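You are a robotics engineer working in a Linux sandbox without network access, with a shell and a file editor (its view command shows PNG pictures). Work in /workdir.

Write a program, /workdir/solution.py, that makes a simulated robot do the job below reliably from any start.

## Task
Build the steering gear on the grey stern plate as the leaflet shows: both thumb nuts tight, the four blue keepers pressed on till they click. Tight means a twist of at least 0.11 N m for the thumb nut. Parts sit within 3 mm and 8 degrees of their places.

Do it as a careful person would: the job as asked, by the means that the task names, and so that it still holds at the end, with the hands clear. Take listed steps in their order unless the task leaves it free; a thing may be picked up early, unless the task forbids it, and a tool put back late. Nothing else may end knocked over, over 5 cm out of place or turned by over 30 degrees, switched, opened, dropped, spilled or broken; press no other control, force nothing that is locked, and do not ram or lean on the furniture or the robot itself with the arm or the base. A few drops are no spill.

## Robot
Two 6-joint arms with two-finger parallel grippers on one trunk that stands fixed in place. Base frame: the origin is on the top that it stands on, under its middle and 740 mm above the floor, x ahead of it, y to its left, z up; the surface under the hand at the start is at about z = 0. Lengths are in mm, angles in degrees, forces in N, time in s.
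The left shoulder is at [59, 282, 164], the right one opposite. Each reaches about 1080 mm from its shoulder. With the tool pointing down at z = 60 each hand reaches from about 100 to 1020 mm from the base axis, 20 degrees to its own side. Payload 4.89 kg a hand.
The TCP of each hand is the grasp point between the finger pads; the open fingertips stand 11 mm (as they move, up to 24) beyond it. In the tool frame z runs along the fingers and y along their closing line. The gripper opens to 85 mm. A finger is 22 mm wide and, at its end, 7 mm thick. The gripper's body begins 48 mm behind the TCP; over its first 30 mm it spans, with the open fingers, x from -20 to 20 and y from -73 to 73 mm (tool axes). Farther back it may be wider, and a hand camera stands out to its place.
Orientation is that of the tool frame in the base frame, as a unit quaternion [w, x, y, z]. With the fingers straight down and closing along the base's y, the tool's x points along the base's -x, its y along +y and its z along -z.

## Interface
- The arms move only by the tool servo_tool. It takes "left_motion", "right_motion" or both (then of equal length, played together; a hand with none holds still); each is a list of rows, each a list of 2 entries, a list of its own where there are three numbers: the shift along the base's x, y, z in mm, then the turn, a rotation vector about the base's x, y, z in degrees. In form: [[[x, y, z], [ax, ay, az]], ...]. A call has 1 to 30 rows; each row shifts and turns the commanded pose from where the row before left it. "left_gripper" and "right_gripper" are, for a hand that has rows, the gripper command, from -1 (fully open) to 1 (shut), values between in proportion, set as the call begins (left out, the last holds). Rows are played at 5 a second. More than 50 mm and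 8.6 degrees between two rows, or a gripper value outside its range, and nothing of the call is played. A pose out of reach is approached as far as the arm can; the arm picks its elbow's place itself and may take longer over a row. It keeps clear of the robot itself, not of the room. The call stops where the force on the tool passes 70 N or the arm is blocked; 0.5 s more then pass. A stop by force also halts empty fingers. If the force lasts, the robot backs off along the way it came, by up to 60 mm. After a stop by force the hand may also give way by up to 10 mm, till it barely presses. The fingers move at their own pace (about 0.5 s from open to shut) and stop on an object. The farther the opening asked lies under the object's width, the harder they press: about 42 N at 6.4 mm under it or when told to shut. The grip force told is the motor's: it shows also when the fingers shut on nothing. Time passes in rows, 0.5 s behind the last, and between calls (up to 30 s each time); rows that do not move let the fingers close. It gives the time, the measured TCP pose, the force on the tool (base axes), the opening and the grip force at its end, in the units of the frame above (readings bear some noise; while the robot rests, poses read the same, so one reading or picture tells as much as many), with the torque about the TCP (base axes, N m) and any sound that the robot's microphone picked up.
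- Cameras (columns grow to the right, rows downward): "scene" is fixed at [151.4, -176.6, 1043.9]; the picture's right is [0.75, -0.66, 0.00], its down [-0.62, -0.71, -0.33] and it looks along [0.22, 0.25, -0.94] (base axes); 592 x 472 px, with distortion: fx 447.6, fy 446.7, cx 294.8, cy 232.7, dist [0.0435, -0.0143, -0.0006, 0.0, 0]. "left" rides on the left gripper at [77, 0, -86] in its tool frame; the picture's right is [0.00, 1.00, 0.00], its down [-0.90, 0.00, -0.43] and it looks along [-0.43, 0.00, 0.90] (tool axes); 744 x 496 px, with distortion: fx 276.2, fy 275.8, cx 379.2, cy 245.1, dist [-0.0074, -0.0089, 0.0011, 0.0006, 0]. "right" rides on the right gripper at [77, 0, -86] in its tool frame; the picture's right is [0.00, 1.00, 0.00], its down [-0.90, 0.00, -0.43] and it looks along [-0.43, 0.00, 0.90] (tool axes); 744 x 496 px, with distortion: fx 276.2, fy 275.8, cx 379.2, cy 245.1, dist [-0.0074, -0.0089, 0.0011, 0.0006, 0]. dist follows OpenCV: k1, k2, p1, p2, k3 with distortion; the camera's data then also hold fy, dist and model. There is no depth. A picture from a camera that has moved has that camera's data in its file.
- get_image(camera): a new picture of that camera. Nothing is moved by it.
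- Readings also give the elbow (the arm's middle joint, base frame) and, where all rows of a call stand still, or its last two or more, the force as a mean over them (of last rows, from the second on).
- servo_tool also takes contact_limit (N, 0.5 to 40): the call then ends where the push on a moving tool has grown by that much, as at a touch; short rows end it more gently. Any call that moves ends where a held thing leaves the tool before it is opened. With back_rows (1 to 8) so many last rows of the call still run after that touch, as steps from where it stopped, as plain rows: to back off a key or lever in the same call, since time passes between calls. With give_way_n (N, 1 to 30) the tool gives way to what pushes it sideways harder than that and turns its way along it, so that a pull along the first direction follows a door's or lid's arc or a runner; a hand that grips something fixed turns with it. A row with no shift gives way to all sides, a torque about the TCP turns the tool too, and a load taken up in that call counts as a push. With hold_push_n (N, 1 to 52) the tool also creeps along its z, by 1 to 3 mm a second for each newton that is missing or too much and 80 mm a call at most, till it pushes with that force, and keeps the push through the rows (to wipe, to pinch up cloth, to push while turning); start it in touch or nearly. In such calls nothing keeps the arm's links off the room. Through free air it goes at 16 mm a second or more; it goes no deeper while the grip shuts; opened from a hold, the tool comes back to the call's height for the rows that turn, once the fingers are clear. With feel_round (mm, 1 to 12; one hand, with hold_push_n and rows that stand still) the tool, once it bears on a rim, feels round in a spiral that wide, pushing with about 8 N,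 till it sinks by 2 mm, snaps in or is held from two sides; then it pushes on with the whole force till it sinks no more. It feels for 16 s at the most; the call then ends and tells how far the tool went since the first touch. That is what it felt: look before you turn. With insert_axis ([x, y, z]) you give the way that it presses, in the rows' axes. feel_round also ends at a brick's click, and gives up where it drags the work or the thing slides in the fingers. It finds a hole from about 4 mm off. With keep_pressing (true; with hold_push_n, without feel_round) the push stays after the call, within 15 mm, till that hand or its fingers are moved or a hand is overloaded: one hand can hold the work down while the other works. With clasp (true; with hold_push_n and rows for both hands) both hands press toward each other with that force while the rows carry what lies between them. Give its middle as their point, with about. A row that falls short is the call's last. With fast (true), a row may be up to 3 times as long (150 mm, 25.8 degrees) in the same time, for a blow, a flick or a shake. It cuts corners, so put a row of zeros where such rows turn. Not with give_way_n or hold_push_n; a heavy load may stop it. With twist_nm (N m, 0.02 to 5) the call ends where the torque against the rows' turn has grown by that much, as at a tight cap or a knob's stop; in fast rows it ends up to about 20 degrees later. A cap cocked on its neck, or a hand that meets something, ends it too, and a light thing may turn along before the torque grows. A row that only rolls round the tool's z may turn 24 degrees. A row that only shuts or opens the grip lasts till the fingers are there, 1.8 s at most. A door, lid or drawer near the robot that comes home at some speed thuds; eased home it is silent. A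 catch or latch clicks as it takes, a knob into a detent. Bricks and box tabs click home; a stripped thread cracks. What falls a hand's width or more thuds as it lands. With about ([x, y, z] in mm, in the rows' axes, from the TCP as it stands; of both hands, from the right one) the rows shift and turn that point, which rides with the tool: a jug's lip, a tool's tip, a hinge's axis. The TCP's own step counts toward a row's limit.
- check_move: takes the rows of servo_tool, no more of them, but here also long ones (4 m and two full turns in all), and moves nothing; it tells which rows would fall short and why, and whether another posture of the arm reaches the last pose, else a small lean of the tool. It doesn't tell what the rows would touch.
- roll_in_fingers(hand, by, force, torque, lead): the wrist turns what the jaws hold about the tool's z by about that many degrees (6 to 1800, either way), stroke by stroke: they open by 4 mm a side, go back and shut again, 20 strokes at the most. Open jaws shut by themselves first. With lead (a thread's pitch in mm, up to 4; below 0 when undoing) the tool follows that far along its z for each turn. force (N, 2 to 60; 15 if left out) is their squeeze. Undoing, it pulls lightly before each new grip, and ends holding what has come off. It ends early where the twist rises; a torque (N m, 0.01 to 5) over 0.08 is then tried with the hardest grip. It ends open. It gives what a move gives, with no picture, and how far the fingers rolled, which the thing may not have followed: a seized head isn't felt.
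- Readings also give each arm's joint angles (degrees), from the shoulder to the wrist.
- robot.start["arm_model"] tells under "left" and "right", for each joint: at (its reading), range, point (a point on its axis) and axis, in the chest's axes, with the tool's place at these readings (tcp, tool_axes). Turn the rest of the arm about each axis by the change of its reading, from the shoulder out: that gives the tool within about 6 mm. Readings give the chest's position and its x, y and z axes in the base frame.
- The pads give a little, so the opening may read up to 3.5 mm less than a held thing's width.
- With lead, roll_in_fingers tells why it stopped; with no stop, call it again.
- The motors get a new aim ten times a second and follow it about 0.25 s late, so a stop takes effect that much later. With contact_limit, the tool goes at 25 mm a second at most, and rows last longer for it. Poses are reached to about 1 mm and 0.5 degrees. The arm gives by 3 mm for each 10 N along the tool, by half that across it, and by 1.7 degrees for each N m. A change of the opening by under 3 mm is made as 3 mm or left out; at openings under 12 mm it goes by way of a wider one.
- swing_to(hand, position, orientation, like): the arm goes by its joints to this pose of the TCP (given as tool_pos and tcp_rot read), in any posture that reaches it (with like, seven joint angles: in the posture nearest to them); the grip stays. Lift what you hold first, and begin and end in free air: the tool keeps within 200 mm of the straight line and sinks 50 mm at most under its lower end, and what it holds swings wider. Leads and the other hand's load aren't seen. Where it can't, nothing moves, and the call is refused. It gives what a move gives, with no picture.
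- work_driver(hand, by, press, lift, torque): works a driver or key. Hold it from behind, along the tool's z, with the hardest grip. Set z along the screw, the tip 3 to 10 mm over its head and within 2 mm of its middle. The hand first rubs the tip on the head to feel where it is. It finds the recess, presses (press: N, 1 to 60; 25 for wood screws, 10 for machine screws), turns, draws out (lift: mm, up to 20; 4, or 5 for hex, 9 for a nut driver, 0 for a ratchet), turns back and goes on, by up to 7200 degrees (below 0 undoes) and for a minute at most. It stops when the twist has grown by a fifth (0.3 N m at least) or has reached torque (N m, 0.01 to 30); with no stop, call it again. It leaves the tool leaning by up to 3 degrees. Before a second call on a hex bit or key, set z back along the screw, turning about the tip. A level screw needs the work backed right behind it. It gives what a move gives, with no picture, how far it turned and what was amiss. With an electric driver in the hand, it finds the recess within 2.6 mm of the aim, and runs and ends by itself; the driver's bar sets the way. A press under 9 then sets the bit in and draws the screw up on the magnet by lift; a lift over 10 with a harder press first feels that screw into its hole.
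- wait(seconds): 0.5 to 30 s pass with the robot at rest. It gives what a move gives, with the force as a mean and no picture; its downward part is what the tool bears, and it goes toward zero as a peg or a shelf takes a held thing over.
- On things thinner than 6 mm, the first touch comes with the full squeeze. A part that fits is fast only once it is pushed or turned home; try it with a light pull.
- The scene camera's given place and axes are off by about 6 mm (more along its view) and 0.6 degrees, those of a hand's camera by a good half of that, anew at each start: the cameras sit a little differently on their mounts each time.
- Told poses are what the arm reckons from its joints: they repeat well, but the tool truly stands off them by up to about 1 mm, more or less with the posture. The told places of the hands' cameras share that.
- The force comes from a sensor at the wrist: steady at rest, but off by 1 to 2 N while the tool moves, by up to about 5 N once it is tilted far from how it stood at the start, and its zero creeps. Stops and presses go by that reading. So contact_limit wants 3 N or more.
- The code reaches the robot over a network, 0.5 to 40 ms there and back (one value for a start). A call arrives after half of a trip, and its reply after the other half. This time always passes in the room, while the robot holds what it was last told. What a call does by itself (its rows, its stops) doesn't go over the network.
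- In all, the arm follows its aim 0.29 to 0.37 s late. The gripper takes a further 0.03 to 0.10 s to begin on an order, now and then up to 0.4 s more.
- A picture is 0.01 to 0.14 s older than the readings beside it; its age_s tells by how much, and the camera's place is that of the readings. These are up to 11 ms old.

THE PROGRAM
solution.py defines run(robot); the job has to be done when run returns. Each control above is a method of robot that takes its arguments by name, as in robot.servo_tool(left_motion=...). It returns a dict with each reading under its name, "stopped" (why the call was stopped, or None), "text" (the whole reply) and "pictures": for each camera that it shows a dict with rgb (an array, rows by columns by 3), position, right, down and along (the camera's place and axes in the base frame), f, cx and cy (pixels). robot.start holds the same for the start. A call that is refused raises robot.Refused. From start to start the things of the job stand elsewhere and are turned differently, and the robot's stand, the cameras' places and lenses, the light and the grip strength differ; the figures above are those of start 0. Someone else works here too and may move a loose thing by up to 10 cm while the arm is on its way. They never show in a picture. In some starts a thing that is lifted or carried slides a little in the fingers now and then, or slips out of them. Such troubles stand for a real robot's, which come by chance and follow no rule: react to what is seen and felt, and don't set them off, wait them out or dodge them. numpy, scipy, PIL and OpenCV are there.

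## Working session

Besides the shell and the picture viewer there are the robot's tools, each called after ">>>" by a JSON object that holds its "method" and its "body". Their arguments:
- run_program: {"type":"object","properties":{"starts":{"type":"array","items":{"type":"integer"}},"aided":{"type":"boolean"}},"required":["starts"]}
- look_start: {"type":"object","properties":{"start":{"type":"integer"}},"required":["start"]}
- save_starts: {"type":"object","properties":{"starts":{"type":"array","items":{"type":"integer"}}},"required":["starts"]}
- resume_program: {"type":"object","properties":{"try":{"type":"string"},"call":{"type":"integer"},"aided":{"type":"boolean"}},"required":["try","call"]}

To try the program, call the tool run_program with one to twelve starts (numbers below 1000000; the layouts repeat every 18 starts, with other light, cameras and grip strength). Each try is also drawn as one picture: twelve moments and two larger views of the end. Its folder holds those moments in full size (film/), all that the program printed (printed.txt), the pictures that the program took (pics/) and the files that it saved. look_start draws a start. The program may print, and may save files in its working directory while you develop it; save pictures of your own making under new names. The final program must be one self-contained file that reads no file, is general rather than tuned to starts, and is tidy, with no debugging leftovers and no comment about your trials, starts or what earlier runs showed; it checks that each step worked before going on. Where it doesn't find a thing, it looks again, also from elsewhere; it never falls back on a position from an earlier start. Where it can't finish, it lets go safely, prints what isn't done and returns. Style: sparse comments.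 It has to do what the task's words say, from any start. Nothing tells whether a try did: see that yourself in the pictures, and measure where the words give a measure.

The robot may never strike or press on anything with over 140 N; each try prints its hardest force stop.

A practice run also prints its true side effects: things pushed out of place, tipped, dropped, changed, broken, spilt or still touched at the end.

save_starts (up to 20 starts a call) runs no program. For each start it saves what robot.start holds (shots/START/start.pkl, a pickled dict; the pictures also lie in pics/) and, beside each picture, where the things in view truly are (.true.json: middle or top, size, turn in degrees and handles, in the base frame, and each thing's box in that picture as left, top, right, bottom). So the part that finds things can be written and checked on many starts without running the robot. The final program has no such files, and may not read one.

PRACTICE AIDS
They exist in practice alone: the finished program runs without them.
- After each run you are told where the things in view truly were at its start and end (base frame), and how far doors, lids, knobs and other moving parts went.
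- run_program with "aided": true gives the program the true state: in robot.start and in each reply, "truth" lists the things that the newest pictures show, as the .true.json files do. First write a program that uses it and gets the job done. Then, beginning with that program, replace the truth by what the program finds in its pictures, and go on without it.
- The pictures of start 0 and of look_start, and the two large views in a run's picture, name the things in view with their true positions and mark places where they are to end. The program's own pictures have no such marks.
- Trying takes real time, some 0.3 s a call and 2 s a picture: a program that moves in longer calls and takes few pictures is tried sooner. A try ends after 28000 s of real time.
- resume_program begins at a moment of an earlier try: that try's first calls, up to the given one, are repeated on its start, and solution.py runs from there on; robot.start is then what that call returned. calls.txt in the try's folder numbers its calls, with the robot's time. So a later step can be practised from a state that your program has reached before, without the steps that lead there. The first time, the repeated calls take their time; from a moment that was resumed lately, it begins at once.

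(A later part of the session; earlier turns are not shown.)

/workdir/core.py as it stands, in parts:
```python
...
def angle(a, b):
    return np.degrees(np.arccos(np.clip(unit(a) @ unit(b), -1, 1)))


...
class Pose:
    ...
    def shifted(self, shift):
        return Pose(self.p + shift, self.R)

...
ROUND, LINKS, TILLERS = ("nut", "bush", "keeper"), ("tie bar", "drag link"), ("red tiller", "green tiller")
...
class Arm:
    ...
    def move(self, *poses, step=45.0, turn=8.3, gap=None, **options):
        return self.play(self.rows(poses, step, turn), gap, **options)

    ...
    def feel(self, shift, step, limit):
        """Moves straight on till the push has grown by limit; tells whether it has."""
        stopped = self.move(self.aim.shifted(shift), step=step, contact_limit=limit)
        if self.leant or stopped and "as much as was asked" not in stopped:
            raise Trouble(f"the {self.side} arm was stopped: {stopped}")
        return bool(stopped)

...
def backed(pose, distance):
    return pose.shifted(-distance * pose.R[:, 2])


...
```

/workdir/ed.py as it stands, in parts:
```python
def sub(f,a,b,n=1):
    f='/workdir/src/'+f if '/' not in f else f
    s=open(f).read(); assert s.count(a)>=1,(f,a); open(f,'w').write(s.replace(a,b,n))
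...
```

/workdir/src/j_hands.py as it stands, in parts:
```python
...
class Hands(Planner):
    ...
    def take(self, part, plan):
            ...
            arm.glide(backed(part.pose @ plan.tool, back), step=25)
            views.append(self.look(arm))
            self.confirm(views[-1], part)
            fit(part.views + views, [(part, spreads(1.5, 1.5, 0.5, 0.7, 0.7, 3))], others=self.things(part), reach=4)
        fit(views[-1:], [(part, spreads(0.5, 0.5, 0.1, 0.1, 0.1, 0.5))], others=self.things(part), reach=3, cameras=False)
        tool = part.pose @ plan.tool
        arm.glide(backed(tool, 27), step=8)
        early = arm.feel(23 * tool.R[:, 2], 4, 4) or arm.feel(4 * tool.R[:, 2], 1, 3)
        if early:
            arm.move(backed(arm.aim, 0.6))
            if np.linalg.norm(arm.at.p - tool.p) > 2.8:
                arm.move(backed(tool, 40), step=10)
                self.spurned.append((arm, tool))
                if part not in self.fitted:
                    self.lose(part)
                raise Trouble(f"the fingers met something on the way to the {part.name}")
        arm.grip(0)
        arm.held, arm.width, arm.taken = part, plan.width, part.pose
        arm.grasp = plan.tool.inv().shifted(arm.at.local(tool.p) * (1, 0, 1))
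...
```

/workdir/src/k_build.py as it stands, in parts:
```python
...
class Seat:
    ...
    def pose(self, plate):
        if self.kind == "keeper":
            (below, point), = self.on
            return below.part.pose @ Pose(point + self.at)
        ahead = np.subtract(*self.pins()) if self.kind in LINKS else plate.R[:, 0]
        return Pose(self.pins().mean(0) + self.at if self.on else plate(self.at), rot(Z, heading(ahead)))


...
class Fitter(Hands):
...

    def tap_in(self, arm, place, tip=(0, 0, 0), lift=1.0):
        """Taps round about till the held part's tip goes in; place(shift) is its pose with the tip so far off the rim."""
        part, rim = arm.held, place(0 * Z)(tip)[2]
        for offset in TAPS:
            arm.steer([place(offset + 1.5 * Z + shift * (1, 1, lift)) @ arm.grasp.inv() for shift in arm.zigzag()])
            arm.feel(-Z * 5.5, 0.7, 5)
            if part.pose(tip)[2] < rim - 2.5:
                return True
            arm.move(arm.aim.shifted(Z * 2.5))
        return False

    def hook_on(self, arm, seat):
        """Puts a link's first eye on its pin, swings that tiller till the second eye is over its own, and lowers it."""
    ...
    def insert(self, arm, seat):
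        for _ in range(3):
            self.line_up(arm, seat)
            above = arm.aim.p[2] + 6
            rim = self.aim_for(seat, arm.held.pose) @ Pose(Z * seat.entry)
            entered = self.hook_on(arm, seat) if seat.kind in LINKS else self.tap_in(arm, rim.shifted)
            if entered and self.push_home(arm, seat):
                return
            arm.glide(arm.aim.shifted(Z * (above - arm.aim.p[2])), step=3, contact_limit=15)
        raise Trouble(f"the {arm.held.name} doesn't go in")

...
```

```bash
cd /workdir && cat src/e_arm.py; ls runs | tail -12; cat runs/039_start83/printed.txt; cat runs/039_start84/printed.txt; cat runs/039_start80/printed.txt
```

```text
# ---------------------------------------------------------------- arms

UPPER_ARM, FOREARM, WRIST_OFFSET, WRIST_LINK, TOOL_LENGTH = 425.0, 392.2, 133.3, 99.7, 242.0
CAMERA = Pose((77, 0, -86), np.array([[0, 1, 0], [-0.903, 0, -0.43], [-0.43, 0, 0.903]]).T)
STILL, FELL_SHORT = [[0, 0, 0], [0, 0, 0]], "it fell short"
STIFFNESS = np.array([6.7, 6.7, 3.4])


def upright(yaw):
    return rot(Z, yaw) @ DOWN


def stepped(pose, row):
    return pose.turned(spin(np.radians(row[1]))).shifted(row[0])


class Arm:
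    """One arm: its kinematics, its commanded and measured pose, and its plain moves."""

    def __init__(self, robot, side):
        self.robot, self.side = robot, side
        model = robot.start["arm_model"][side]
        self.base = np.add(model["point"][0], robot.start["chest position"])
        self.limits = np.delete(np.array(model["range"], float), 2, 0) + (4, -4)
        self.limits[4] = (18, 162)
        self.mirror = np.diag([1.0, 1.0 if side == "left" else -1.0, 1.0])
        self.mount = Mount()
        self.held = self.grasp = self.taken = None
        self.width, self.pinch, self.booked, self.clicked = 0.0, 0.0, [], False
        self.read(robot.start)
        self.aim = self.at
        self.opening = self.gap

    def read(self, reply):
        side = self.side
        w, x, y, z = reply[side + "_tcp_rot"]
        self.at = Pose(reply[side + "_tool_pos"] + self.mount.bias, Rotation.from_quat([x, y, z, w]).as_matrix())
        self.posture = np.delete(np.array(reply[side + "_joint angles"], float), 2)
        self.force = np.array(reply[side + "_force"], float)
        self.gap = float(reply[side + "_finger_gap"])
        self.leant = "leant on" in reply["text"]
        self.clicked |= bool(re.search("heard.*(snap|click)", reply["text"]))
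        if self.held:
            self.held.pose = self.at @ self.grasp
        return reply

    def joints(self, pose, strict=True):
        """Joint angles for a tool pose with the elbow up, or None; if strict, well inside their limits."""
        R = self.mirror @ pose.R @ self.mirror
        wrist = self.mirror @ (pose.p - self.base) - TOOL_LENGTH * R[:, 2]
        out = np.hypot(*wrist[:2])
        if out < WRIST_OFFSET + (40 if strict else 20):
            return None
        q1 = -heading(wrist) - np.degrees(np.arcsin(WRIST_OFFSET / out))
        back = rot(Z, q1)
        wrist, R = back @ wrist, back @ R
        q5 = 90 + np.degrees(np.arcsin(np.clip(R[1, 2], -1, 1)))
        pitch = np.arctan2(-R[0, 2], -R[2, 2])
        x, z = wrist[0] - WRIST_LINK * np.cos(pitch), wrist[2] + WRIST_LINK * np.sin(pitch)
        bend = (x * x + z * z - UPPER_ARM ** 2 - FOREARM ** 2) / (2 * UPPER_ARM * FOREARM)
        if abs(bend) > (0.95 if strict else 0.99):
            return None
        q3 = np.arccos(bend)
        q2 = np.arctan2(x, z) - np.arctan2(FOREARM * np.sin(q3), UPPER_ARM + FOREARM * bend)
        q6 = heading((rot(X, 90 - q5) @ spin(-Y * pitch) @ R @ DOWN)[:, 0])
        q = np.array([wrap(q1), *np.degrees([q2, q3, q2 + q3 - pitch]), q5, q6])
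        slack = -2.0 if strict else 3.5
        return q if ((q > self.limits[:, 0] - slack) & (q < self.limits[:, 1] + slack)).all() else None

    def forward(self, q):
        """The tool pose at joint angles, and balls (x, y, z, radius) that cover the arm's links."""
        a, b, pitch = np.radians([q[1], q[1] + q[2], q[1] + q[2] - q[3]])
        elbow = UPPER_ARM * np.array([np.sin(a), 0, np.cos(a)])
        first = elbow + FOREARM * np.array([np.sin(b), 0, np.cos(b)])
        second = first - Y * WRIST_OFFSET
        link = np.array([np.cos(pitch), 0, -np.sin(pitch)])
        third = second + WRIST_LINK * link
        R = spin(Y * pitch) @ rot(X, q[4] - 90) @ rot(Z, q[5]) @ DOWN
        tool = R[:, 2]
        rods = ((-Z * 120, Z * 20, 64, 3), (-Y * 60, -Y * 150, 62, 2), (-Y * 138, elbow - Y * 138, 50, 8),
                (elbow - Y * 150, elbow, 62, 3), (elbow, first, 44, 8), (first + Y * 25, second, 44, 4),
                (second - 25 * link, third, 44, 3), (third - 25 * tool, third + 130 * tool, 42, 5))
        turn = self.mirror @ rot(Z, -q[0])
        balls = np.vstack([np.c_[np.linspace(start, end, count) @ turn.T + self.base, np.full(count, radius)]
                           for start, end, radius, count in rods])
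        return Pose(turn @ (third + TOOL_LENGTH * tool) + self.base, turn @ R @ self.mirror), balls

    def regular(self, q):
        """Whether joint angles are those that joints() gives for their pose."""
        found = self.joints(self.forward(q)[0], strict=False)
        return found is not None and np.abs(found - q).max() < 5

    def rows(self, poses, step=45.0, turn=8.3):
        """Rows through the poses, in tenths of a millimetre and of a degree."""
        rows, last = [], self.aim
        for pose in poses:
            distance, swing = last.gap_to(pose)
            for left in range(int(max(1, np.ceil(distance / step - 0.1), np.ceil(swing / turn - 0.01))), 0, -1):
                row = np.round([(pose.p - last.p) / left, np.degrees(rotvec(pose.R @ last.R.T)) / left], 1)
                last = stepped(last, row)
                rows.append(row.tolist())
        return rows

    def allowed(self, poses):
        """Whether the robot itself would let the tool pass through these poses."""
        poses = [poses[i] for i in np.unique(np.linspace(0, len(poses) - 1, 26).round().astype(int))]
        try:
            reply = self.robot.check_move(**{self.side + "_motion": self.rows(poses, 2000, 160)})
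        except self.robot.Refused:
            return False
        return "fall short" not in reply["text"]

    def play(self, rows, gap=None, **options):
        """Plays rows, keeping track of the commanded pose; tells why they were stopped, if they were."""
        if gap is not None:
            self.opening = gap
            options[self.side + "_gripper"] = float(np.clip(1 - gap / 42.6, -1, 1))
        for i in range(0, len(rows), 30):
            part = rows[i:i + 30]
            reply = self.read(self.robot.servo_tool(**{self.side + "_motion": part}, **options))
            if stopped := reply["stopped"]:
                line = np.sum([row[0] for row in part], axis=0)
                rest = self.at.p - self.aim.p
                if "row's line" in stopped and line.any() and np.linalg.norm(np.cross(rest, unit(line))) < 2:
                    turning = np.any([row[1] for row in part]) and self.aim.gap_to(self.at)[1] > 0.5
                    self.aim = Pose(self.aim.p + unit(line) * (rest @ unit(line)), self.at.R if turning else self.aim.R)
                else:
                    self.aim = self.at
                return stopped
            self.aim = functools.reduce(stepped, part, self.aim)
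            if "out of reach" in reply["text"] or self.aim.gap_to(self.at)[0] > 6 + np.linalg.norm(self.force) / 3:
                self.aim = self.at
                return FELL_SHORT
        return None

    def move(self, *poses, step=45.0, turn=8.3, gap=None, **options):
        return self.play(self.rows(poses, step, turn), gap, **options)

    def glide(self, *poses, **options):
        """A move through free air that has to arrive."""
        stopped = self.move(*poses, **options)
        off, askew = self.aim.gap_to(self.at)
        if not stopped and (off > 1.5 or askew > 1):
            self.rest()
            off, askew = self.aim.gap_to(self.at)
        if stopped or self.leant or off > 3 or askew > 2:
            self.aim = self.at
            raise Trouble(f"the {self.side} arm didn't arrive: {stopped}")
        blend = spin(0.25 * rotvec(self.at.R @ self.aim.R.T))
        self.aim = self.aim.turned(blend).shifted(0.25 * (self.at.p - self.aim.p))

    def follow(self, route):
        """Glides along a route; where it meets something, it goes back a little the way it came."""
        route = [self.aim, *route]
        try:
            self.glide(*route[1:], step=28 if self.held else 45)
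        except Trouble as trouble:
            if "left the tool" not in str(trouble):
                reached = np.argmin([sum(pose.gap_to(self.at)) for pose in route])
                self.move(*(route[:reached][::-1][:3] or route[:1]), step=15, turn=3)
            raise

    def swing(self, q):
        """Goes by the joints to these angles; tells whether the robot would."""
        pose = self.forward(q)[0]
        x, y, z, w = Rotation.from_matrix(pose.R).as_quat().tolist()
        try:
            self.read(self.robot.swing_to(hand=self.side, position=(pose.p - self.mount.bias).tolist(),
                                          orientation=[w, x, y, z], like=np.insert(q, 2, 0).tolist()))
        except self.robot.Refused:
            return False
        self.aim = self.at
        return True

    def rest(self, seconds=0.5):
        return self.read(self.robot.wait(seconds=seconds))

    def grip(self, gap):
        self.play([STILL], gap)

    def holds(self):
        return max(1.0, self.width - 5) < self.gap < self.width + 2.5

    def zigzag(self):
        """Shifts that come down on a place from side to side, which keeps the joints from sticking short of it."""
        across = unit(np.cross(Z, self.aim.p - self.base))
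        return [side * across + up * Z for side, up in ((2, 6), (-1.5, 4.5), (1, 3), (-0.6, 1.5), (0, 0))]

    def steer(self, poses):
        """Goes through the poses, and once more if the last was missed."""
        self.glide(*poses, step=8, turn=3)
        error = (poses[-1].p - self.at.p) * (1, 1, 0)
        if np.linalg.norm(error) > 0.25:
            self.glide(*[pose.shifted(0.6 * error) for pose in poses], step=8, turn=3)

    def roll(self, degrees, pace, gap, shift=(0, 0, 0), **options):
        """Sets the fingers, then turns the upright tool clockwise; tells whether a twist stopped it, and how far it got."""
        first, start = np.clip(degrees, -min(pace, 8), min(pace, 8)), self.aim
        count = int(np.ceil(abs(degrees - first) / pace))
        rows = [STILL, [np.round(shift, 1).tolist(), [0, 0, round(-first, 1)]]]
        rows += [[[0, 0, 0], [0, 0, round((first - degrees) / count, 1)]] for _ in range(count)]
        stopped = self.play(rows, gap, **options) or ""
        if stopped and not re.search("torque grew|left the tool", stopped):
            raise Trouble(f"the {self.side} arm was stopped: {stopped}")
        return "torque grew" in stopped, degrees / 2 + wrap(heading(start.R[:, 0]) - heading(self.at.R[:, 0]) - degrees / 2)

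    def feel(self, shift, step, limit):
        """Moves straight on till the push has grown by limit; tells whether it has."""
        stopped = self.move(self.aim.shifted(shift), step=step, contact_limit=limit)
        if self.leant or stopped and "as much as was asked" not in stopped:
            raise Trouble(f"the {self.side} arm was stopped: {stopped}")
        return bool(stopped)

    def bear(self, zero, push):
        """Shifts the aim so that the tool, which touches something, pushes with about this force."""
        R = self.aim.R
        self.move(self.aim.shifted(R @ ((push + self.force - zero) @ R / STIFFNESS)), step=2)

    def bodies(self):
        return gripper_at(self.at, self.gap)

    def balls(self, q, gap=None):
        """Balls that cover the arm's links, its hand and what that holds."""
        pose, links = self.forward(q)
        h = (self.opening if gap is None else gap) / 2
        tip = tip_reach(2 * h)
        hand = [(0, side * y, z, r) for side in (1, -1)
                for y, z, r in ((h + 4, tip - 7, 15), (h + 9, tip - 29, 17), (h + 15, tip - 55, 25), (42, -80, 32))]
        hand += [(0, 0, -66, 29), (80, 0, -105, 29), (50, 0, -113, 23), (-43, 0, -101, 30)]
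        if self.held:
            hand += [(*self.grasp(ball[:3]), ball[3]) for ball in self.held.shape.balls]
        hand = np.array(hand)
        return np.vstack([links, np.c_[pose(hand[:, :3]), hand[:, 3]]])
038_start73
038_start74
038_start75
039_start76
039_start77
039_start78
039_start79
039_start80
039_start81
039_start82
039_start83
039_start84
Trouble while trying to fit the keeper: the keeper doesn't go in
Trouble while trying to fit the keeper: the keeper doesn't go in
The steering gear is built.
Trouble while trying to fit the nut: the right arm didn't arrive: stopped in row 3 (right hand): the held thing left the tool; the commanded pose is now the measured one
Trouble while trying to fit the bush: the bush isn't where it was
Trouble while trying to fit the red tiller: the fingers met something on the way to the red tiller
Trouble while trying to fit the red tiller: the fingers met something on the way to the red tiller
The steering gear is built.
Trouble while trying to fit the red tiller: the fingers met something on the way to the red tiller
Trouble while trying to fit the red tiller: the other hand finds no place to watch from
Trouble while trying to fit the keeper: the keeper isn't where it was
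The steering gear is built.
```

```bash
cd /workdir && cat dev_log.py | head -80; grep -n "doesn't go in" -r runs/03[3-8]*/printed.txt | head; grep -c "fingers met" runs/03[0-9]*/printed.txt | grep -v ":0"
```

```text
import pickle,time,sys,traceback,re
np.set_printoptions(precision=2,suppress=True,linewidth=200)
LOG=open('log.txt','w'); B=None; NCALL=[0]; T=[0.0]
def log(*a): print(*a,file=LOG,flush=True)
def rel(p): return B.plate.pose.local(p) if B is not None and hasattr(B,'plate') else p
def callers():
    f=sys._getframe(2); out=[]
    while f:
        if f.f_code.co_name not in ('play','move','read','rest','<listcomp>','<genexpr>','wrapped','look','look_'): out.append(f.f_code.co_name)
        f=f.f_back
    return '<'.join(out[:2])
class Spy:
    def __init__(s,r): s.r=r; s.start=r.start; s.Refused=r.Refused
    def __getattr__(s,n):
        def wrapped(**k):
            rep=getattr(s.r,n)(**k); NCALL[0]+=1
            if 'time_s' in rep: T[0]=rep['time_s']
            if n in('servo_tool','roll_in_fingers','wait','swing_to'):
                who=callers()
                side=k.get('hand') or ('left' if 'left_motion' in k else 'right' if 'right_motion' in k else None)
                if side is None:
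                    f=sys._getframe(1); side=f.f_locals['self'].side if 'self' in f.f_locals and hasattr(f.f_locals['self'],'side') else 'left'
                arm=B.arms[SIDES.index(side)]
                p=np.array(rep[side+'_tool_pos'])+arm.mount.bias
                extra=[l for l in rep['text'].split('\n') if not re.match(r'(left|right)_|time_s|chest|stopped',l) and l.strip()]
                log(f"#{NCALL[0]} {T[0]:.0f}s {side[0]} {n[:4]} {who} p{rel(p)} F{np.array(rep[side+'_force'])} T{np.array(rep[side+'_torque'])} g{rep[side+'_finger_gap']}/{rep[side+'_grip_force']}",(rep['stopped'] or '')[:90].replace('the force on the tool changed by as much as was asked','TOUCH').split(';')[0],' '.join(extra)[:500])
            return rep
        return wrapped
def pack(v):
    return dict(jpg=v.rgb,told=(v.told.p,v.told.R),focus=v.focus,centre=v.centre,dist=v.dist,own=v.own,side=v.side,error=v.mount.error.copy(),bias=v.mount.bias.copy(),balls=v.balls,hands=v.hands,grey=v.mount.grey)
_look=Cell.look
def look_(self,arm):
    v=_look(self,arm); v.side=arm.side; v.hands=[(a.at.p,a.at.R,a.gap) for a in (arm,self.other(arm))]; return v
Cell.look=look_
def scene(self): return [(b.name,b.pose.p.copy(),b.pose.R.copy()) for b in self.fixtures+self.parts]
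NM=[0]
_measure=Hands.measure
def measure(self,part,supports,*a,**k):
    before=scene(self); p0=part.pose; s0=[b.pose for b in supports]
    r=_measure(self,part,supports,*a,**k); NM[0]+=1
    pickle.dump(dict(views=[pack(v) for v in part.views],before=before,after=scene(self),part=(self.fixtures+self.parts).index(part),supports=[(self.fixtures+self.parts).index(b) for b in supports]),open(f'm{NM[0]:02d}.pkl','wb'))
    log(f'MEASURE m{NM[0]:02d}',part.name,np.round(r,2),'at',rel(part.pose.p),'moved',part.pose.p-p0.p,np.degrees(rotvec(part.pose.R@p0.R.T)),'tilt',round(angle(part.pose.R[:,2],Z),1),'sup',[(rel(b.pose.p),round(heading(b.pose.R[:,0])-heading(self.plate.pose.R[:,0]),1) if b.name not in ROUND else '') for b in supports],'own',[v.own[:3] for v in part.views])
    return r
Hands.measure=measure
_confirm=Hands.confirm
def confirm(self,view,part):
    out=[]
    for body in self.things(*self.fixtures,*self.fitted):
        if np.linalg.norm(body.middle-part.middle)<110+body.shape.radius:
            others=self.things(body); t=Body(body.shape,body.pose)
            fit([view],[(t,spreads(1.2,1.2,0.5,1.5,1.5,2))],others=others,reach=5,cameras=False)
            sc,n=agreement([view],t,others,slack=1.0); out.append(f"{'*'*(body is part)}{body.name[:4]} {sc:.2f}/{n} d{np.linalg.norm(t.middle-body.middle):.1f}")
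    log('CONFIRM',*out); NM[0]+=1
    pickle.dump(dict(views=[pack(view)],before=scene(self),after=scene(self),part=(self.fixtures+self.parts).index(part),supports=[]),open(f'c{NM[0]:02d}.pkl','wb'))
    return _confirm(self,view,part)
Hands.confirm=confirm
_pick=Hands.pick
def pick(self,part,plan):
    a,b=part.pose@plan.tool,plan.goal@plan.tool
    log(f'PICK {part.name} at {rel(part.pose.p)} {plan.arm.side} lean {angle(a.R[:,2],-Z):.0f}/{angle(b.R[:,2],-Z):.0f} score {plan.score:.2f} tip {plan.tool((0,0,tip_reach(plan.width)))} to {rel(plan.goal.p)} cpu {time.process_time():.0f}')
    return _pick(self,part,plan)
Hands.pick=pick
_find=find_parts
def find_parts(views,known,wanted,low,high):
    r=_find(views,known,wanted,low,high); log('FIND',len(views),wanted,[(b.name[:4],round(float(s),2),rel(b.middle).round(),round(angle(b.pose.R[:,2],Z))) for b,s in r])
    if len(views)<8 or len(r)<sum(wanted.values()):
        NM[0]+=1; pickle.dump(dict(views=[pack(v) for v in views],before=scene(B),wanted=wanted,low=low,high=high),open(f'f{NM[0]:02d}.pkl','wb'))
    return r
_print=print
def print(*a,**k):
    _print(*a,**k)
    if 'file' not in k: log('PRINT',*a)
def state(b):
    all_=b.fixtures+b.parts
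    return dict(scene=[(n,p.tolist(),R.tolist()) for n,p,R in scene(b)],mounts={a.side:(a.mount.error.tolist(),a.mount.bias.tolist(),a.mount.grey.tolist()) for a in b.arms},
        seats=[(all_.index(s.part) if s.part else None,bool(s.fast)) for s in b.seats],model=b.arms[0].robot.start['arm_model'],last=[p.tolist() for p in b.last_seen],call=NCALL[0])
_next=Builder.next_step
def next_step(self):
    r=_next(self); log('STEP',r and r[0],'call',NCALL[0],'t',T[0],'cpu',round(time.process_time()))
    pickle.dump(state(self),open(f's{NCALL[0]:04d}.pkl','wb')); return r
runs/030_start51/printed.txt:1
runs/030_start63/printed.txt:1
runs/034_start62/printed.txt:1
runs/034_start64/printed.txt:1
runs/038_start67/printed.txt:1
runs/039_start80/printed.txt:1
runs/039_start81/printed.txt:1
runs/039_start84/printed.txt:2
```

```bash
cd /workdir && ls runs/039_start83 && tail -3 runs/039_start83/calls.txt | cut -c1-300 && ls start0/pics
```

```text
calls.txt
film
film.png
pics
printed.txt
solution.py
1519 1900.2 s servo_tool
1520 1900.2 s check_move
1521 1901.4 s servo_tool
000_left.json
000_left.png
000_right.json
000_right.png
000_scene.json
000_scene.png
```

```bash
cd /workdir && for s in 70 75; do echo == $s; grep -n "push_home" runs/038_start$s/log.txt | tail -14 | cut -c1-220; done; grep -n -B8 "fingers met" runs/038_start67/log.txt runs/034_start62/log.txt runs/034_start64/log.txt | cut -c1-240
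```

```text
== 70
536:#678 1004s l serv push_home<insert p[-42.79  -0.54  91.14] F[-0.5 -0.1  1.7] T[-0.03 -0.05 -0.02] g9.0/35.3  left joints allow a turn about the tool's z of: [130.0, -220.0]
578:#728 1075s r serv feel<push_home p[-71.45 -23.35  90.11] F[0.3 0.9 1.3] T[-0.14  0.02  0.05] g9.3/34.3  right joints allow a turn about the tool's z of: [220.0, -120.0]
579:#729 1077s r serv feel<push_home p[-71.96 -23.05  88.31] F[0.  0.6 2.2] T[-0.12  0.01  0.02] g9.3/34.8 stopped in row 5 (right hand): TOUCH right joints allow a turn about the tool's z of: [220.0, -120.0]
580:#730 1078s r serv push_home<insert p[-71.96 -23.15  88.41] F[0.2 0.6 2.3] T[-0.12  0.02  0.02] g9.3/35.2  right joints allow a turn about the tool's z of: [220.0, -120.0]
617:#775 1133s r serv feel<push_home p[-41.84  47.39 106.7 ] F[-0.5  0.9  0.8] T[-0.11 -0.05  0.01] g14.1/34.5 stopped in row 3 (right hand): TOUCH right joints allow a turn about the tool's z of: [170.0, -170.0]
618:#776 1134s r serv push_home<insert p[-41.94  47.39 106.8 ] F[-0.4  0.7  0.9] T[-0.08 -0.04  0.01] g14.1/34.7  right joints allow a turn about the tool's z of: [170.0, -170.0]
630:#790 1150s r serv feel<push_home p[-41.67  48.1  101.6 ] F[-1.3  1.7  1.7] T[-0.23 -0.06 -0.01] g14.1/35.5 stopped in row 10 (right hand): TOUCH right joints allow a turn about the tool's z of: [170.0, -170.0]
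631:#791 1151s r serv push_home<insert p[-41.57  48.1  101.7 ] F[-1.6  1.2  1.7] T[-0.17 -0.1  -0.01] g14.1/35.0  right joints allow a turn about the tool's z of: [170.0, -170.0]
667:#835 1202s r serv feel<push_home p[-41.54 -50.8  100.74] F[0.6 1.3 2. ] T[-0.16  0.08  0.02] g14.1/34.6 stopped in row 9 (right hand): TOUCH right joints allow a turn about the tool's z of: [170.0, -180.0]
668:#836 1203s r serv push_home<insert p[-41.54 -50.8  100.74] F[0.3 1.  1.9] T[-0.12  0.06  0.02] g14.1/34.7  right joints allow a turn about the tool's z of: [170.0, -180.0]
709:#886 1258s r serv feel<push_home p[-69.76 -49.26  96.86] F[-0.4  0.8  2.4] T[-0.11  0.01  0.  ] g14.1/35.3 stopped in row 11 (right hand): TOUCH right joints allow a turn about the tool's z of: [160.0, -180.0]
710:#887 1258s r serv push_home<insert p[-69.76 -49.26  96.96] F[-0.4  0.7  2.3] T[-0.11  0.03  0.  ] g14.1/34.3  right joints allow a turn about the tool's z of: [160.0, -180.0]
748:#933 1317s l serv feel<push_home p[-67.61  25.78 100.49] F[-0.3 -0.2  2.2] T[-0.01 -0.15 -0.01] g13.4/34.8 stopped in row 10 (left hand): TOUCH left joints allow a turn about the tool's z of: [190.0, -160.0]
749:#934 1318s l serv push_home<insert p[-67.61  25.78 100.49] F[-0.6 -0.7  1.7] T[ 0.07 -0.16  0.  ] g13.4/33.8  left joints allow a turn about the tool's z of: [180.0, -160.0]
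== 75
567:#739 1045s l serv push_home<insert p[-40.63  -0.78  90.29] F[-0.3 -0.3  0.6] T[ 0.02 -0.01  0.  ] g8.7/29.7  left joints allow a turn about the tool's z of: [120.0, -230.0]
610:#791 1116s r serv feel<push_home p[-72.73 -23.23  88.11] F[ 0.9  0.3 -0.3] T[-0.04  0.04  0.01] g8.7/29.8  right joints allow a turn about the tool's z of: [210.0, -130.0]
611:#792 1118s r serv feel<push_home p[-72.74 -23.13  87.51] F[0.1 0.2 1. ] T[-0.05  0.03 -0.01] g8.7/29.8 stopped in row 5 (right hand): TOUCH right joints allow a turn about the tool's z of: [210.0, -130.0]
612:#793 1119s r serv push_home<insert p[-72.74 -23.13  87.51] F[0.2 0.2 0.8] T[-0.05  0.03 -0.01] g8.7/29.6  right joints allow a turn about the tool's z of: [210.0, -130.0]
649:#838 1175s l serv feel<push_home p[-40.67  51.62 107.08] F[ 0.  -0.2  1.6] T[-0.02  0.1   0.01] g13.7/30.2 stopped in row 4 (left hand): TOUCH left joints allow a turn about the tool's z of: [170.0, -170.0]
650:#839 1176s l serv push_home<insert p[-40.67  51.62 107.08] F[ 0.1 -0.1  1.3] T[0.   0.14 0.  ] g13.7/29.5  left joints allow a turn about the tool's z of: [170.0, -170.0]
662:#853 1191s l serv feel<push_home p[-39.99  52.32 102.18] F[-0.1  0.2  1.3] T[-0.05  0.08  0.01] g13.7/29.6 stopped in row 11 (left hand): TOUCH left joints allow a turn about the tool's z of: [170.0, -180.0]
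663:#854 1192s l serv push_home<insert p[-39.99  52.32 102.18] F[-0.3  0.5  1. ] T[-0.09  0.04  0.01] g13.7/29.9  left joints allow a turn about the tool's z of: [170.0, -180.0]
717:#926 1290s r serv feel<push_home p[-45.25 -48.97  99.33] F[ 1.3 -0.4  0.5] T[ 0.06  0.19 -0.01] g14.1/30.0 stopped in row 10 (right hand): TOUCH right joints allow a turn about the tool's z of: [170.0, -170.0]
718:#927 1291s r serv push_home<insert p[-45.25 -48.97  99.33] F[ 1.3 -0.2  0.3] T[ 0.03  0.2  -0.01] g14.1/30.3  right joints allow a turn about the tool's z of: [170.0, -170.0]
754:#970 1335s r serv feel<push_home p[-76.16 -48.83  95.43] F[1.2 0.3 0.6] T[-0.03  0.17 -0.02] g13.7/29.7 stopped in row 10 (right hand): TOUCH right joints allow a turn about the tool's z of: [170.0, -180.0]
755:#971 1336s r serv push_home<insert p[-76.16 -48.83  95.43] F[0.9 0.2 0.6] T[-0.01  0.13 -0.02] g13.7/29.9  right joints allow a turn about the tool's z of: [170.0, -180.0]
792:#1016 1391s l serv feel<push_home p[-61.74  22.38 100.35] F[ 0.1 -0.4  1.5] T[ 0.03 -0.01  0.01] g13.7/29.9 stopped in row 10 (left hand): TOUCH left joints allow a turn about the tool's z of: [170.0, -170.0]
793:#1017 1392s l serv push_home<insert p[-61.74  22.38 100.35] F[ 0.3 -0.5  1.3] T[0.04 0.01 0.02] g13.7/29.6  left joints allow a turn about the tool's z of: [170.0, -170.0]
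runs/038_start67/log.txt-427-#571 860s r serv glide<take p[  63.2  -351.96   37.39] F[-1.5 -3.3  1.8] T[ 0.18 -0.38 -0.44] g25.2/0.1  right joints allow a turn about the tool's z of: [160.0, -180.0]
runs/038_start67/log.txt-428-#572 861s r wait take<pick p[  63.4  -352.06   37.49] F[-2.  -3.2  1.8] T[ 0.17 -0.41 -0.46] g25.2/0.0  
runs/038_start67/log.txt-429-CONFIRM gree 0.71/377 d0.1 *red  0.81/293 d2.3
runs/038_start67/log.txt-430-#574 862s r serv glide<take p[  59.59 -348.86   33.4 ] F[-1.2 -3.7  1.6] T[ 0.21 -0.33 -0.45] g25.2/0.0  right joints allow a turn about the tool's z of: [160.0, -180.0]
runs/038_start67/log.txt-431-#575 864s r serv feel<take p[  42.15 -338.78   22.75] F[-1.4 -3.3  2.5] T[ 0.13 -0.44 -0.45] g25.2/0.2  right joints allow a turn about the tool's z of: [160.0, -180.0]
runs/038_start67/log.txt-432-#576 866s r serv feel<take p[  40.95 -338.68   21.55] F[-2.  -3.3  2.9] T[ 0.16 -0.42 -0.46] g25.5/0.0 stopped in row 4 (right hand): TOUCH right joints allow a turn about the tool's z of: [160.0, -180.0]
runs/038_start67/log.txt-433-#577 866s r serv take<pick p[  41.05 -338.78   21.55] F[-2.1 -3.5  2.6] T[ 0.19 -0.4  -0.5 ] g25.5/0.1  right joints allow a turn about the tool's z of: [160.0, -180.0]
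runs/038_start67/log.txt-434-#578 868s r serv take<pick p[  68.91 -354.55   39.78] F[-1.8 -3.1  1.7] T[ 0.14 -0.39 -0.46] g25.5/0.0  right joints allow a turn about the tool's z of: [160.0, -180.0]
runs/038_start67/log.txt:435:PRINT Trouble while trying to fit the red tiller: the fingers met something on the way to the red tiller
--
runs/034_start62/log.txt-370-#454 741s l serv glide<take p[ 25.   235.29  46.26] F[ 1.1  0.2 -0.4] T[0.   0.13 0.17] g24.9/0.0  left joints allow a turn about the tool's z of: [160.0, -180.0]
runs/034_start62/log.txt-371-#455 742s l wait take<pick p[ 25.   235.09  46.36] F[ 1.3  0.4 -0.5] T[-0.01  0.14  0.2 ] g24.9/0.1  
runs/034_start62/log.txt-372-CONFIRM *red  0.76/291 d1.3
runs/034_start62/log.txt-373-#457 744s l serv glide<take p[ 22.   237.2   41.47] F[ 0.5  0.2 -0.9] T[0.03 0.13 0.15] g24.9/0.2  left joints allow a turn about the tool's z of: [160.0, -180.0]
runs/034_start62/log.txt-374-#458 745s l serv feel<take p[  5.89 244.53  26.19] F[ 1.5  0.9 -0.6] T[-0.06  0.18  0.25] g24.9/0.0  left joints allow a turn about the tool's z of: [160.0, -180.0]
runs/034_start62/log.txt-375-#459 746s l serv feel<take p[  5.59 244.63  25.99] F[ 1.4  1.  -0.4] T[-0.06  0.19  0.26] g24.9/0.0 stopped in row 3 (left hand): TOUCH left joints allow a turn about the tool's z of: [160.0, -180.0]
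runs/034_start62/log.txt-376-#460 748s l serv take<pick p[  5.59 244.63  25.99] F[ 1.2  0.9 -0.7] T[-0.02  0.22  0.25] g24.9/0.1  left joints allow a turn about the tool's z of: [160.0, -180.0]
runs/034_start62/log.txt-377-#461 749s l serv take<pick p[ 30.4  232.38  49.65] F[ 0.7  0.6 -0.9] T[-0.04  0.15  0.17] g24.9/0.0  left joints allow a turn about the tool's z of: [160.0, -180.0]
runs/034_start62/log.txt:378:PRINT Trouble while trying to fit the red tiller: the fingers met something on the way to the red tiller
--
runs/034_start64/log.txt-536-CONFIRM *gree 0.84/364 d0.6
runs/034_start64/log.txt-537-#686 1020s r serv glide<take p[ 102.71 -191.25   57.19] F[-0.1 -0.5  0.7] T[ 0.1  -0.04 -0.03] g12.7/0.0  right joints allow a turn about the tool's z of: [140.0, -210.0]
runs/034_start64/log.txt-538-#687 1021s r wait take<pick p[ 102.71 -191.35   57.29] F[-0.1 -0.5  0.5] T[ 0.1  -0.04 -0.03] g12.7/0.1  
runs/034_start64/log.txt-539-CONFIRM *gree 0.79/273 d1.3
runs/034_start64/log.txt-540-#689 1022s r serv glide<take p[ 102.99 -191.24   51.29] F[-0.3 -0.5  0.3] T[ 0.09 -0.05 -0.03] g12.7/0.0  right joints allow a turn about the tool's z of: [140.0, -210.0]
runs/034_start64/log.txt-541-#690 1024s r serv feel<take p[ 102.64 -191.24   32.49] F[-0.6 -0.6  0.9] T[ 0.09 -0.06 -0.04] g12.7/0.1 stopped in row 6 (right hand): TOUCH right joints allow a turn about the tool's z of: [140.0, -210.0]
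runs/034_start64/log.txt-542-#691 1025s r serv take<pick p[ 102.65 -191.14   33.29] F[-0.4 -0.1  0.2] T[ 0.04 -0.06 -0.03] g12.7/0.1  right joints allow a turn about the tool's z of: [140.0, -210.0]
runs/034_start64/log.txt-543-#692 1027s r serv take<pick p[ 103.23 -191.25   64.39] F[ 0.  -0.7  0.2] T[ 0.11  0.   -0.05] g12.7/0.1  right joints allow a turn about the tool's z of: [140.0, -210.0]
runs/034_start64/log.txt:544:PRINT Trouble while trying to fit the green tiller: the fingers met something on the way to the green tiller
```

```bash
cd /workdir && sed -n 606,636p runs/038_start70/log.txt | cut -c1-200; echo; sed -n 640,668p runs/038_start75/log.txt | cut -c1-200
```

```text
#761 1120s l serv glide<follow p[ 46.48  82.23 175.69] F[-1.1 -0.8  1.6] T[ 0.28 -0.12  0.06] g20.8/0.0  left joints allow a turn about the tool's z of: [150.0, -190.0]
#762 1121s l serv glide<follow p[ 45.17  82.21 127.  ] F[-1.  -0.6  1.2] T[ 0.24 -0.09  0.07] g20.8/0.0  left joints allow a turn about the tool's z of: [150.0, -190.0]
#764 1122s l wait measure<measure p[ 44.97  82.3  127.1 ] F[-0.9 -0.7  1. ] T[ 0.21 -0.07  0.05] g20.8/0.1  
#766 1123s r wait measure<measure p[-41.37  50.07 124.7 ] F[-0.8  0.5  2. ] T[-0.08 -0.11 -0.02] g14.1/34.8  
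MEASURE m59 keeper 0.7 at [-42.18  50.9   97.28] moved [-0.92  0.56  0.58] [-1.08  3.4  -0.02] tilt 3.3 sup [(array([-0.71, 49.51, 63.87]), np.float64(0.1))] own [array([-0.49, -0.09,  0.56]), array([
#768 1125s r serv glide<line_up p[-42.12  47.78 112.9 ] F[0.4 1.  1. ] T[-0.13  0.06 -0.01] g14.1/35.3  right joints allow a turn about the tool's z of: [170.0, -170.0]
#769 1126s l wait measure<measure p[ 44.97  82.3  127.1 ] F[-0.8 -0.8  1.2] T[ 0.23 -0.07  0.04] g20.8/0.0  
#771 1127s r wait measure<measure p[-42.12  47.88 112.9 ] F[0.1 0.9 0.9] T[-0.12  0.03 -0.01] g14.1/34.6  
MEASURE m60 keeper 0.79 at [-40.64  49.6   85.12] moved [ 0.2   0.45 -0.39] [ 1.31 -0.77  0.07] tilt 2.5 sup [(array([-0.35, 49.85, 63.97]), np.float64(1.4))] own [array([-0.67,  0.07,  0.61]), array(
#773 1130s r serv glide<steer p[-42.12  46.99 111.4 ] F[0.1 1.4 1.4] T[-0.2   0.04  0.  ] g14.1/35.1  right joints allow a turn about the tool's z of: [170.0, -170.0]
#774 1132s r serv feel<tap_in p[-42.54  47.09 106.6 ] F[-1.2  1.6  2.7] T[-0.17  0.08  0.01] g14.1/35.0  right joints allow a turn about the tool's z of: [170.0, -170.0]
#775 1133s r serv feel<push_home p[-41.84  47.39 106.7 ] F[-0.5  0.9  0.8] T[-0.11 -0.05  0.01] g14.1/34.5 stopped in row 3 (right hand): TOUCH right joints allow a turn about the tool's z of: [170.0,
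#776 1134s r serv push_home<insert p[-41.94  47.39 106.8 ] F[-0.4  0.7  0.9] T[-0.08 -0.04  0.01] g14.1/34.7  right joints allow a turn about the tool's z of: [170.0, -170.0]
#777 1135s r serv glide<insert p[-41.69  47.58 118.19] F[-0.5  1.2  0.3] T[-0.16 -0.06 -0.02] g14.1/34.8  right joints allow a turn about the tool's z of: [170.0, -170.0]
#778 1136s l wait measure<measure p[ 44.97  82.3  127.1 ] F[-0.7  0.1  1.4] T[ 0.2  -0.07  0.05] g20.8/0.1  
#780 1137s r wait measure<measure p[-41.59  47.58 118.29] F[-0.7  1.3  0.2] T[-0.19 -0.09 -0.03] g14.1/34.9  
MEASURE m61 keeper 0.76 at [-40.6   48.89  90.44] moved [-0.2  -0.28  0.04] [1.03 0.22 0.06] tilt 2.6 sup [(array([-0.27, 50.12, 64.06]), np.float64(2.3))] own [array([-0.57,  0.05,  0.62]), array([ 0
#782 1139s r serv glide<line_up p[-41.82  47.88 113.1 ] F[-0.2  1.   2. ] T[-0.13 -0.01 -0.01] g14.1/34.9  right joints allow a turn about the tool's z of: [170.0, -170.0]
#783 1140s l wait measure<measure p[ 44.97  82.3  127.1 ] F[-0.8 -0.5  1.2] T[ 0.22 -0.07  0.05] g20.8/0.0  
#785 1141s r wait measure<measure p[-41.72  47.88 113.1 ] F[-0.3  0.9  2.3] T[-0.13 -0.02 -0.01] g14.1/34.8  
MEASURE m62 keeper 0.8 at [-40.51  48.63  85.22] moved [ 0.26  0.01 -0.  ] [-0.1  -0.21 -0.  ] tilt 1.9 sup [(array([-0.24, 49.94, 64.01]), np.float64(1.8))] own [array([-0.61,  0.05,  0.61]), array([
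#787 1143s r serv glide<steer p[-41.42  47.39 111.69] F[-0.5  0.2  1. ] T[-0.03 -0.08  0.03] g14.1/34.5  right joints allow a turn about the tool's z of: [170.0, -170.0]
#788 1145s r serv glide<steer p[-41.02  47.79 111.89] F[0.4 1.3 0.1] T[-0.18  0.05 -0.01] g14.1/34.8  right joints allow a turn about the tool's z of: [170.0, -170.0]
#789 1147s r serv feel<tap_in p[-41.15  47.9  106.19] F[-0.9  1.   0.4] T[-0.13 -0.12  0.  ] g14.1/35.0  right joints allow a turn about the tool's z of: [170.0, -170.0]
#790 1150s r serv feel<push_home p[-41.67  48.1  101.6 ] F[-1.3  1.7  1.7] T[-0.23 -0.06 -0.01] g14.1/35.5 stopped in row 10 (right hand): TOUCH right joints allow a turn about the tool's z of: [170.0
#791 1151s r serv push_home<insert p[-41.57  48.1  101.7 ] F[-1.6  1.2  1.7] T[-0.17 -0.1  -0.01] g14.1/35.0  right joints allow a turn about the tool's z of: [170.0, -170.0]
#792 1152s r serv grip<release p[-41.57  48.1  101.6 ] F[-1.   1.1  0.8] T[-0.16 -0.12  0.  ] g23.0/0.1  right joints allow a turn about the tool's z of: [170.0, -170.0]
#793 1153s r serv release<fit_part p[-42.51  47.28 113.9 ] F[-1.1  1.1  0. ] T[-0.15 -0.16 -0.02] g23.7/0.2  right joints allow a turn about the tool's z of: [170.0, -170.0]
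#794 1154s r serv release<fit_part p[-43.52  47.74 136.5 ] F[-0.2  1.4  0.6] T[-0.19 -0.02 -0.02] g23.7/0.0  right joints allow a turn about the tool's z of: [170.0, -170.0]
#795 1155s l wait measure<measure p[ 44.97  82.3  127.1 ] F[-0.8 -0.7  1.1] T[ 0.22 -0.08  0.07] g20.8/0.0  
#797 1156s r wait measure<measure p[-43.32  47.84 136.6 ] F[0.1 1.3 0.3] T[-0.17  0.03 -0.02] g23.7/0.1  

#827 1164s l wait measure<measure p[-39.31  50.23 124.58] F[0.4 0.  0.7] T[-0.01  0.06  0.01] g13.7/29.7  
#829 1165s r wait measure<measure p[ 52.17  41.42 127.41] F[-0.9  0.6 -2.6] T[ 0.31  0.01 -0.05] g20.7/0.1  
MEASURE m61 keeper 0.84 at [-40.05  50.44  97.33] moved [-0.36  0.16  0.34] [ 0.61  1.37 -0.01] tilt 1.6 sup [(array([ 0.15, 48.76, 64.1 ]), np.float64(-2.1))] own [array([ 0.11, -0.23, -0.11]), array
#831 1167s l serv glide<line_up p[-39.55  51.73 113.08] F[ 0.4 -0.2  0.4] T[0.   0.06 0.03] g13.7/30.1  left joints allow a turn about the tool's z of: [170.0, -170.0]
#832 1168s l wait measure<measure p[-39.55  51.73 113.08] F[ 0.5 -0.3  0.5] T[0.03 0.06 0.02] g13.7/30.3  
#834 1169s r wait measure<measure p[ 52.17  41.42 127.41] F[-0.9  0.7 -2.6] T[ 0.31  0.02 -0.04] g20.7/0.1  
MEASURE m62 keeper 0.89 at [-39.71  51.    85.69] moved [-0.16  0.06 -0.14] [ 0.11  0.32 -0.  ] tilt 1.4 sup [(array([ 0.24, 48.73, 64.04]), np.float64(-2.3))] own [array([-0.01, -0.3 , -0.05]), array
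#836 1171s l serv glide<steer p[-39.76  51.83 112.08] F[0.2 0.  0.3] T[-0.01  0.03  0.01] g13.7/30.0  left joints allow a turn about the tool's z of: [170.0, -170.0]
#837 1173s l serv feel<tap_in p[-40.07  51.72 107.58] F[-1.  -0.4  2.5] T[0.01 0.08 0.01] g13.7/29.4  left joints allow a turn about the tool's z of: [170.0, -170.0]
#838 1175s l serv feel<push_home p[-40.67  51.62 107.08] F[ 0.  -0.2  1.6] T[-0.02  0.1   0.01] g13.7/30.2 stopped in row 4 (left hand): TOUCH left joints allow a turn about the tool's z of: [170.0, -
#839 1176s l serv push_home<insert p[-40.67  51.62 107.08] F[ 0.1 -0.1  1.3] T[0.   0.14 0.  ] g13.7/29.5  left joints allow a turn about the tool's z of: [170.0, -170.0]
#840 1177s l serv glide<insert p[-40.84  51.83 118.98] F[ 0.4 -0.3 -0.5] T[ 0.02  0.05 -0.01] g13.7/29.7  left joints allow a turn about the tool's z of: [170.0, -170.0]
#841 1178s l wait measure<measure p[-40.74  51.83 119.08] F[ 0.5  0.  -0.4] T[-0.03  0.05 -0.01] g13.7/30.5  
#843 1179s r wait measure<measure p[ 52.17  41.42 127.41] F[-0.8  0.7 -2.6] T[ 0.3   0.02 -0.02] g20.7/0.0  
MEASURE m63 keeper 0.82 at [-40.46  50.91  91.76] moved [ 0.31 -0.18  0.17] [ 1.33 -1.1   0.04] tilt 1.3 sup [(array([-0.11, 48.89, 64.05]), np.float64(-2.1))] own [array([-0.02, -0.05, -0.12]), array
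#845 1181s l serv glide<line_up p[-39.56  52.73 113.08] F[ 0.6 -0.1  0.1] T[-0.02  0.09  0.  ] g13.7/29.7  left joints allow a turn about the tool's z of: [170.0, -180.0]
#846 1182s l wait measure<measure p[-39.56  52.73 113.18] F[0.7 0.1 0.3] T[-0.04  0.09 -0.01] g13.7/29.6  
#848 1183s r wait measure<measure p[ 52.17  41.42 127.41] F[-0.9  0.8 -2.7] T[ 0.3   0.02 -0.04] g20.7/0.0  
MEASURE m64 keeper 0.86 at [-40.11  51.14  85.86] moved [-0.28  0.31  0.05] [ 0.06  0.72 -0.03] tilt 2.1 sup [(array([-0.12, 48.93, 64.18]), np.float64(-2.1))] own [array([ 0.1 , -0.1 , -0.33]), array
#850 1185s l serv glide<steer p[-39.76  53.03 111.98] F[0.7 0.  0.6] T[-0.01  0.1   0.  ] g13.7/29.6  left joints allow a turn about the tool's z of: [170.0, -180.0]
#851 1186s l serv glide<steer p[-39.86  52.43 112.18] F[0.6 0.1 0.4] T[-0.04  0.07  0.  ] g13.7/29.8  left joints allow a turn about the tool's z of: [170.0, -180.0]
#852 1189s l serv feel<tap_in p[-39.87  52.62 106.88] F[ 0.5 -0.3  0.4] T[0.02 0.06 0.01] g13.7/29.8  left joints allow a turn about the tool's z of: [170.0, -180.0]
#853 1191s l serv feel<push_home p[-39.99  52.32 102.18] F[-0.1  0.2  1.3] T[-0.05  0.08  0.01] g13.7/29.6 stopped in row 11 (left hand): TOUCH left joints allow a turn about the tool's z of: [170.0, 
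#854 1192s l serv push_home<insert p[-39.99  52.32 102.18] F[-0.3  0.5  1. ] T[-0.09  0.04  0.01] g13.7/29.9  left joints allow a turn about the tool's z of: [170.0, -180.0]
#855 1193s l serv grip<release p[-39.99  52.32 102.18] F[0.3 0.3 0.3] T[-0.06  0.03  0.01] g22.4/0.1  left joints allow a turn about the tool's z of: [170.0, -180.0]
#856 1194s l serv release<fit_part p[-40.06  53.53 113.68] F[ 0.5 -0.4 -0.3] T[ 0.04  0.06 -0.01] g22.4/0.0  left joints allow a turn about the tool's z of: [170.0, -180.0]
#857 1195s l serv release<fit_part p[-40.68  54.53 136.88] F[ 0.3 -0.1 -0.4] T[-0.01  0.04 -0.01] g22.4/0.2  left joints allow a turn about the tool's z of: [170.0, -180.0]
#858 1196s l wait measure<measure p[-40.89  54.53 136.68] F[ 0.2 -0.1 -0.4] T[-0.02  0.02 -0.02] g22.4/0.0  
#860 1198s r wait measure<measure p[ 52.17  41.42 127.41] F[-0.9  0.6 -2.5] T[ 0.3   0.   -0.05] g20.7/0.1  
```

```bash
cd /workdir && cp -r src src_039 && cat > e1.py <<'EOF'
from ed import *
f='src/k_build.py'
sub(f,'''    def tap_in(self, arm, place, tip=(0, 0, 0), lift=1.0):
        """Taps round about till the held part's tip goes in; place(shift) is its pose with the tip so far off the rim."""''',
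'''    def tap_in(self, arm, place, tip=(0, 0, 0), lift=1.0, depth=2.5):
        """Taps round about till the held part's tip goes in by depth; place(shift) is its pose with the tip so far off the rim."""''')
sub(f,'''            arm.feel(-Z * 5.5, 0.7, 5)
            if part.pose(tip)[2] < rim - 2.5:
                return True
            arm.move(arm.aim.shifted(Z * 2.5))''','''            arm.feel(-Z * (depth + 3), 0.7, 5)
            if part.pose(tip)[2] < rim - depth:
                return True
            arm.move(arm.aim.shifted(Z * depth))''')
sub(f,'''            entered = self.hook_on(arm, seat) if seat.kind in LINKS else self.tap_in(arm, rim.shifted)
''','''            depth = 5.0 if seat.kind == "keeper" else 2.5
            entered = self.hook_on(arm, seat) if seat.kind in LINKS else self.tap_in(arm, rim.shifted, depth=depth)
''')
f='src/j_hands.py'
sub(f,'''        if early:
            arm.move(backed(arm.aim, 0.6))
''','''        if early and angle(tool.R[:, 2], -Z) > 30 and np.linalg.norm(arm.at.p - tool.p) < 6:
            arm.move(backed(arm.aim, 1).shifted(Z * 1.3))
            early = arm.feel(tool.p + Z * 1.3 - arm.aim.p, 1, 3)
        if early:
            arm.move(backed(arm.aim, 0.6))
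''')
EOF
python3 e1.py && python3 build.py dev_log.py && diff -r src src_039 | head -60
```

```text
diff -r src/j_hands.py src_039/j_hands.py
37,39d36
<         if early and angle(tool.R[:, 2], -Z) > 30 and np.linalg.norm(arm.at.p - tool.p) < 6:
<             arm.move(backed(arm.aim, 1).shifted(Z * 1.3))
<             early = arm.feel(tool.p + Z * 1.3 - arm.aim.p, 1, 3)
diff -r src/k_build.py src_039/k_build.py
128,129c128,129
<     def tap_in(self, arm, place, tip=(0, 0, 0), lift=1.0, depth=2.5):
<         """Taps round about till the held part's tip goes in by depth; place(shift) is its pose with the tip so far off the rim."""
---
>     def tap_in(self, arm, place, tip=(0, 0, 0), lift=1.0):
>         """Taps round about till the held part's tip goes in; place(shift) is its pose with the tip so far off the rim."""
133,134c133,134
<             arm.feel(-Z * (depth + 3), 0.7, 5)
<             if part.pose(tip)[2] < rim - depth:
---
>             arm.feel(-Z * 5.5, 0.7, 5)
>             if part.pose(tip)[2] < rim - 2.5:
136c136
<             arm.move(arm.aim.shifted(Z * depth))
---
>             arm.move(arm.aim.shifted(Z * 2.5))
187,188c187
<             depth = 5.0 if seat.kind == "keeper" else 2.5
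<             entered = self.hook_on(arm, seat) if seat.kind in LINKS else self.tap_in(arm, rim.shifted, depth=depth)
---
>             entered = self.hook_on(arm, seat) if seat.kind in LINKS else self.tap_in(arm, rim.shifted)
```

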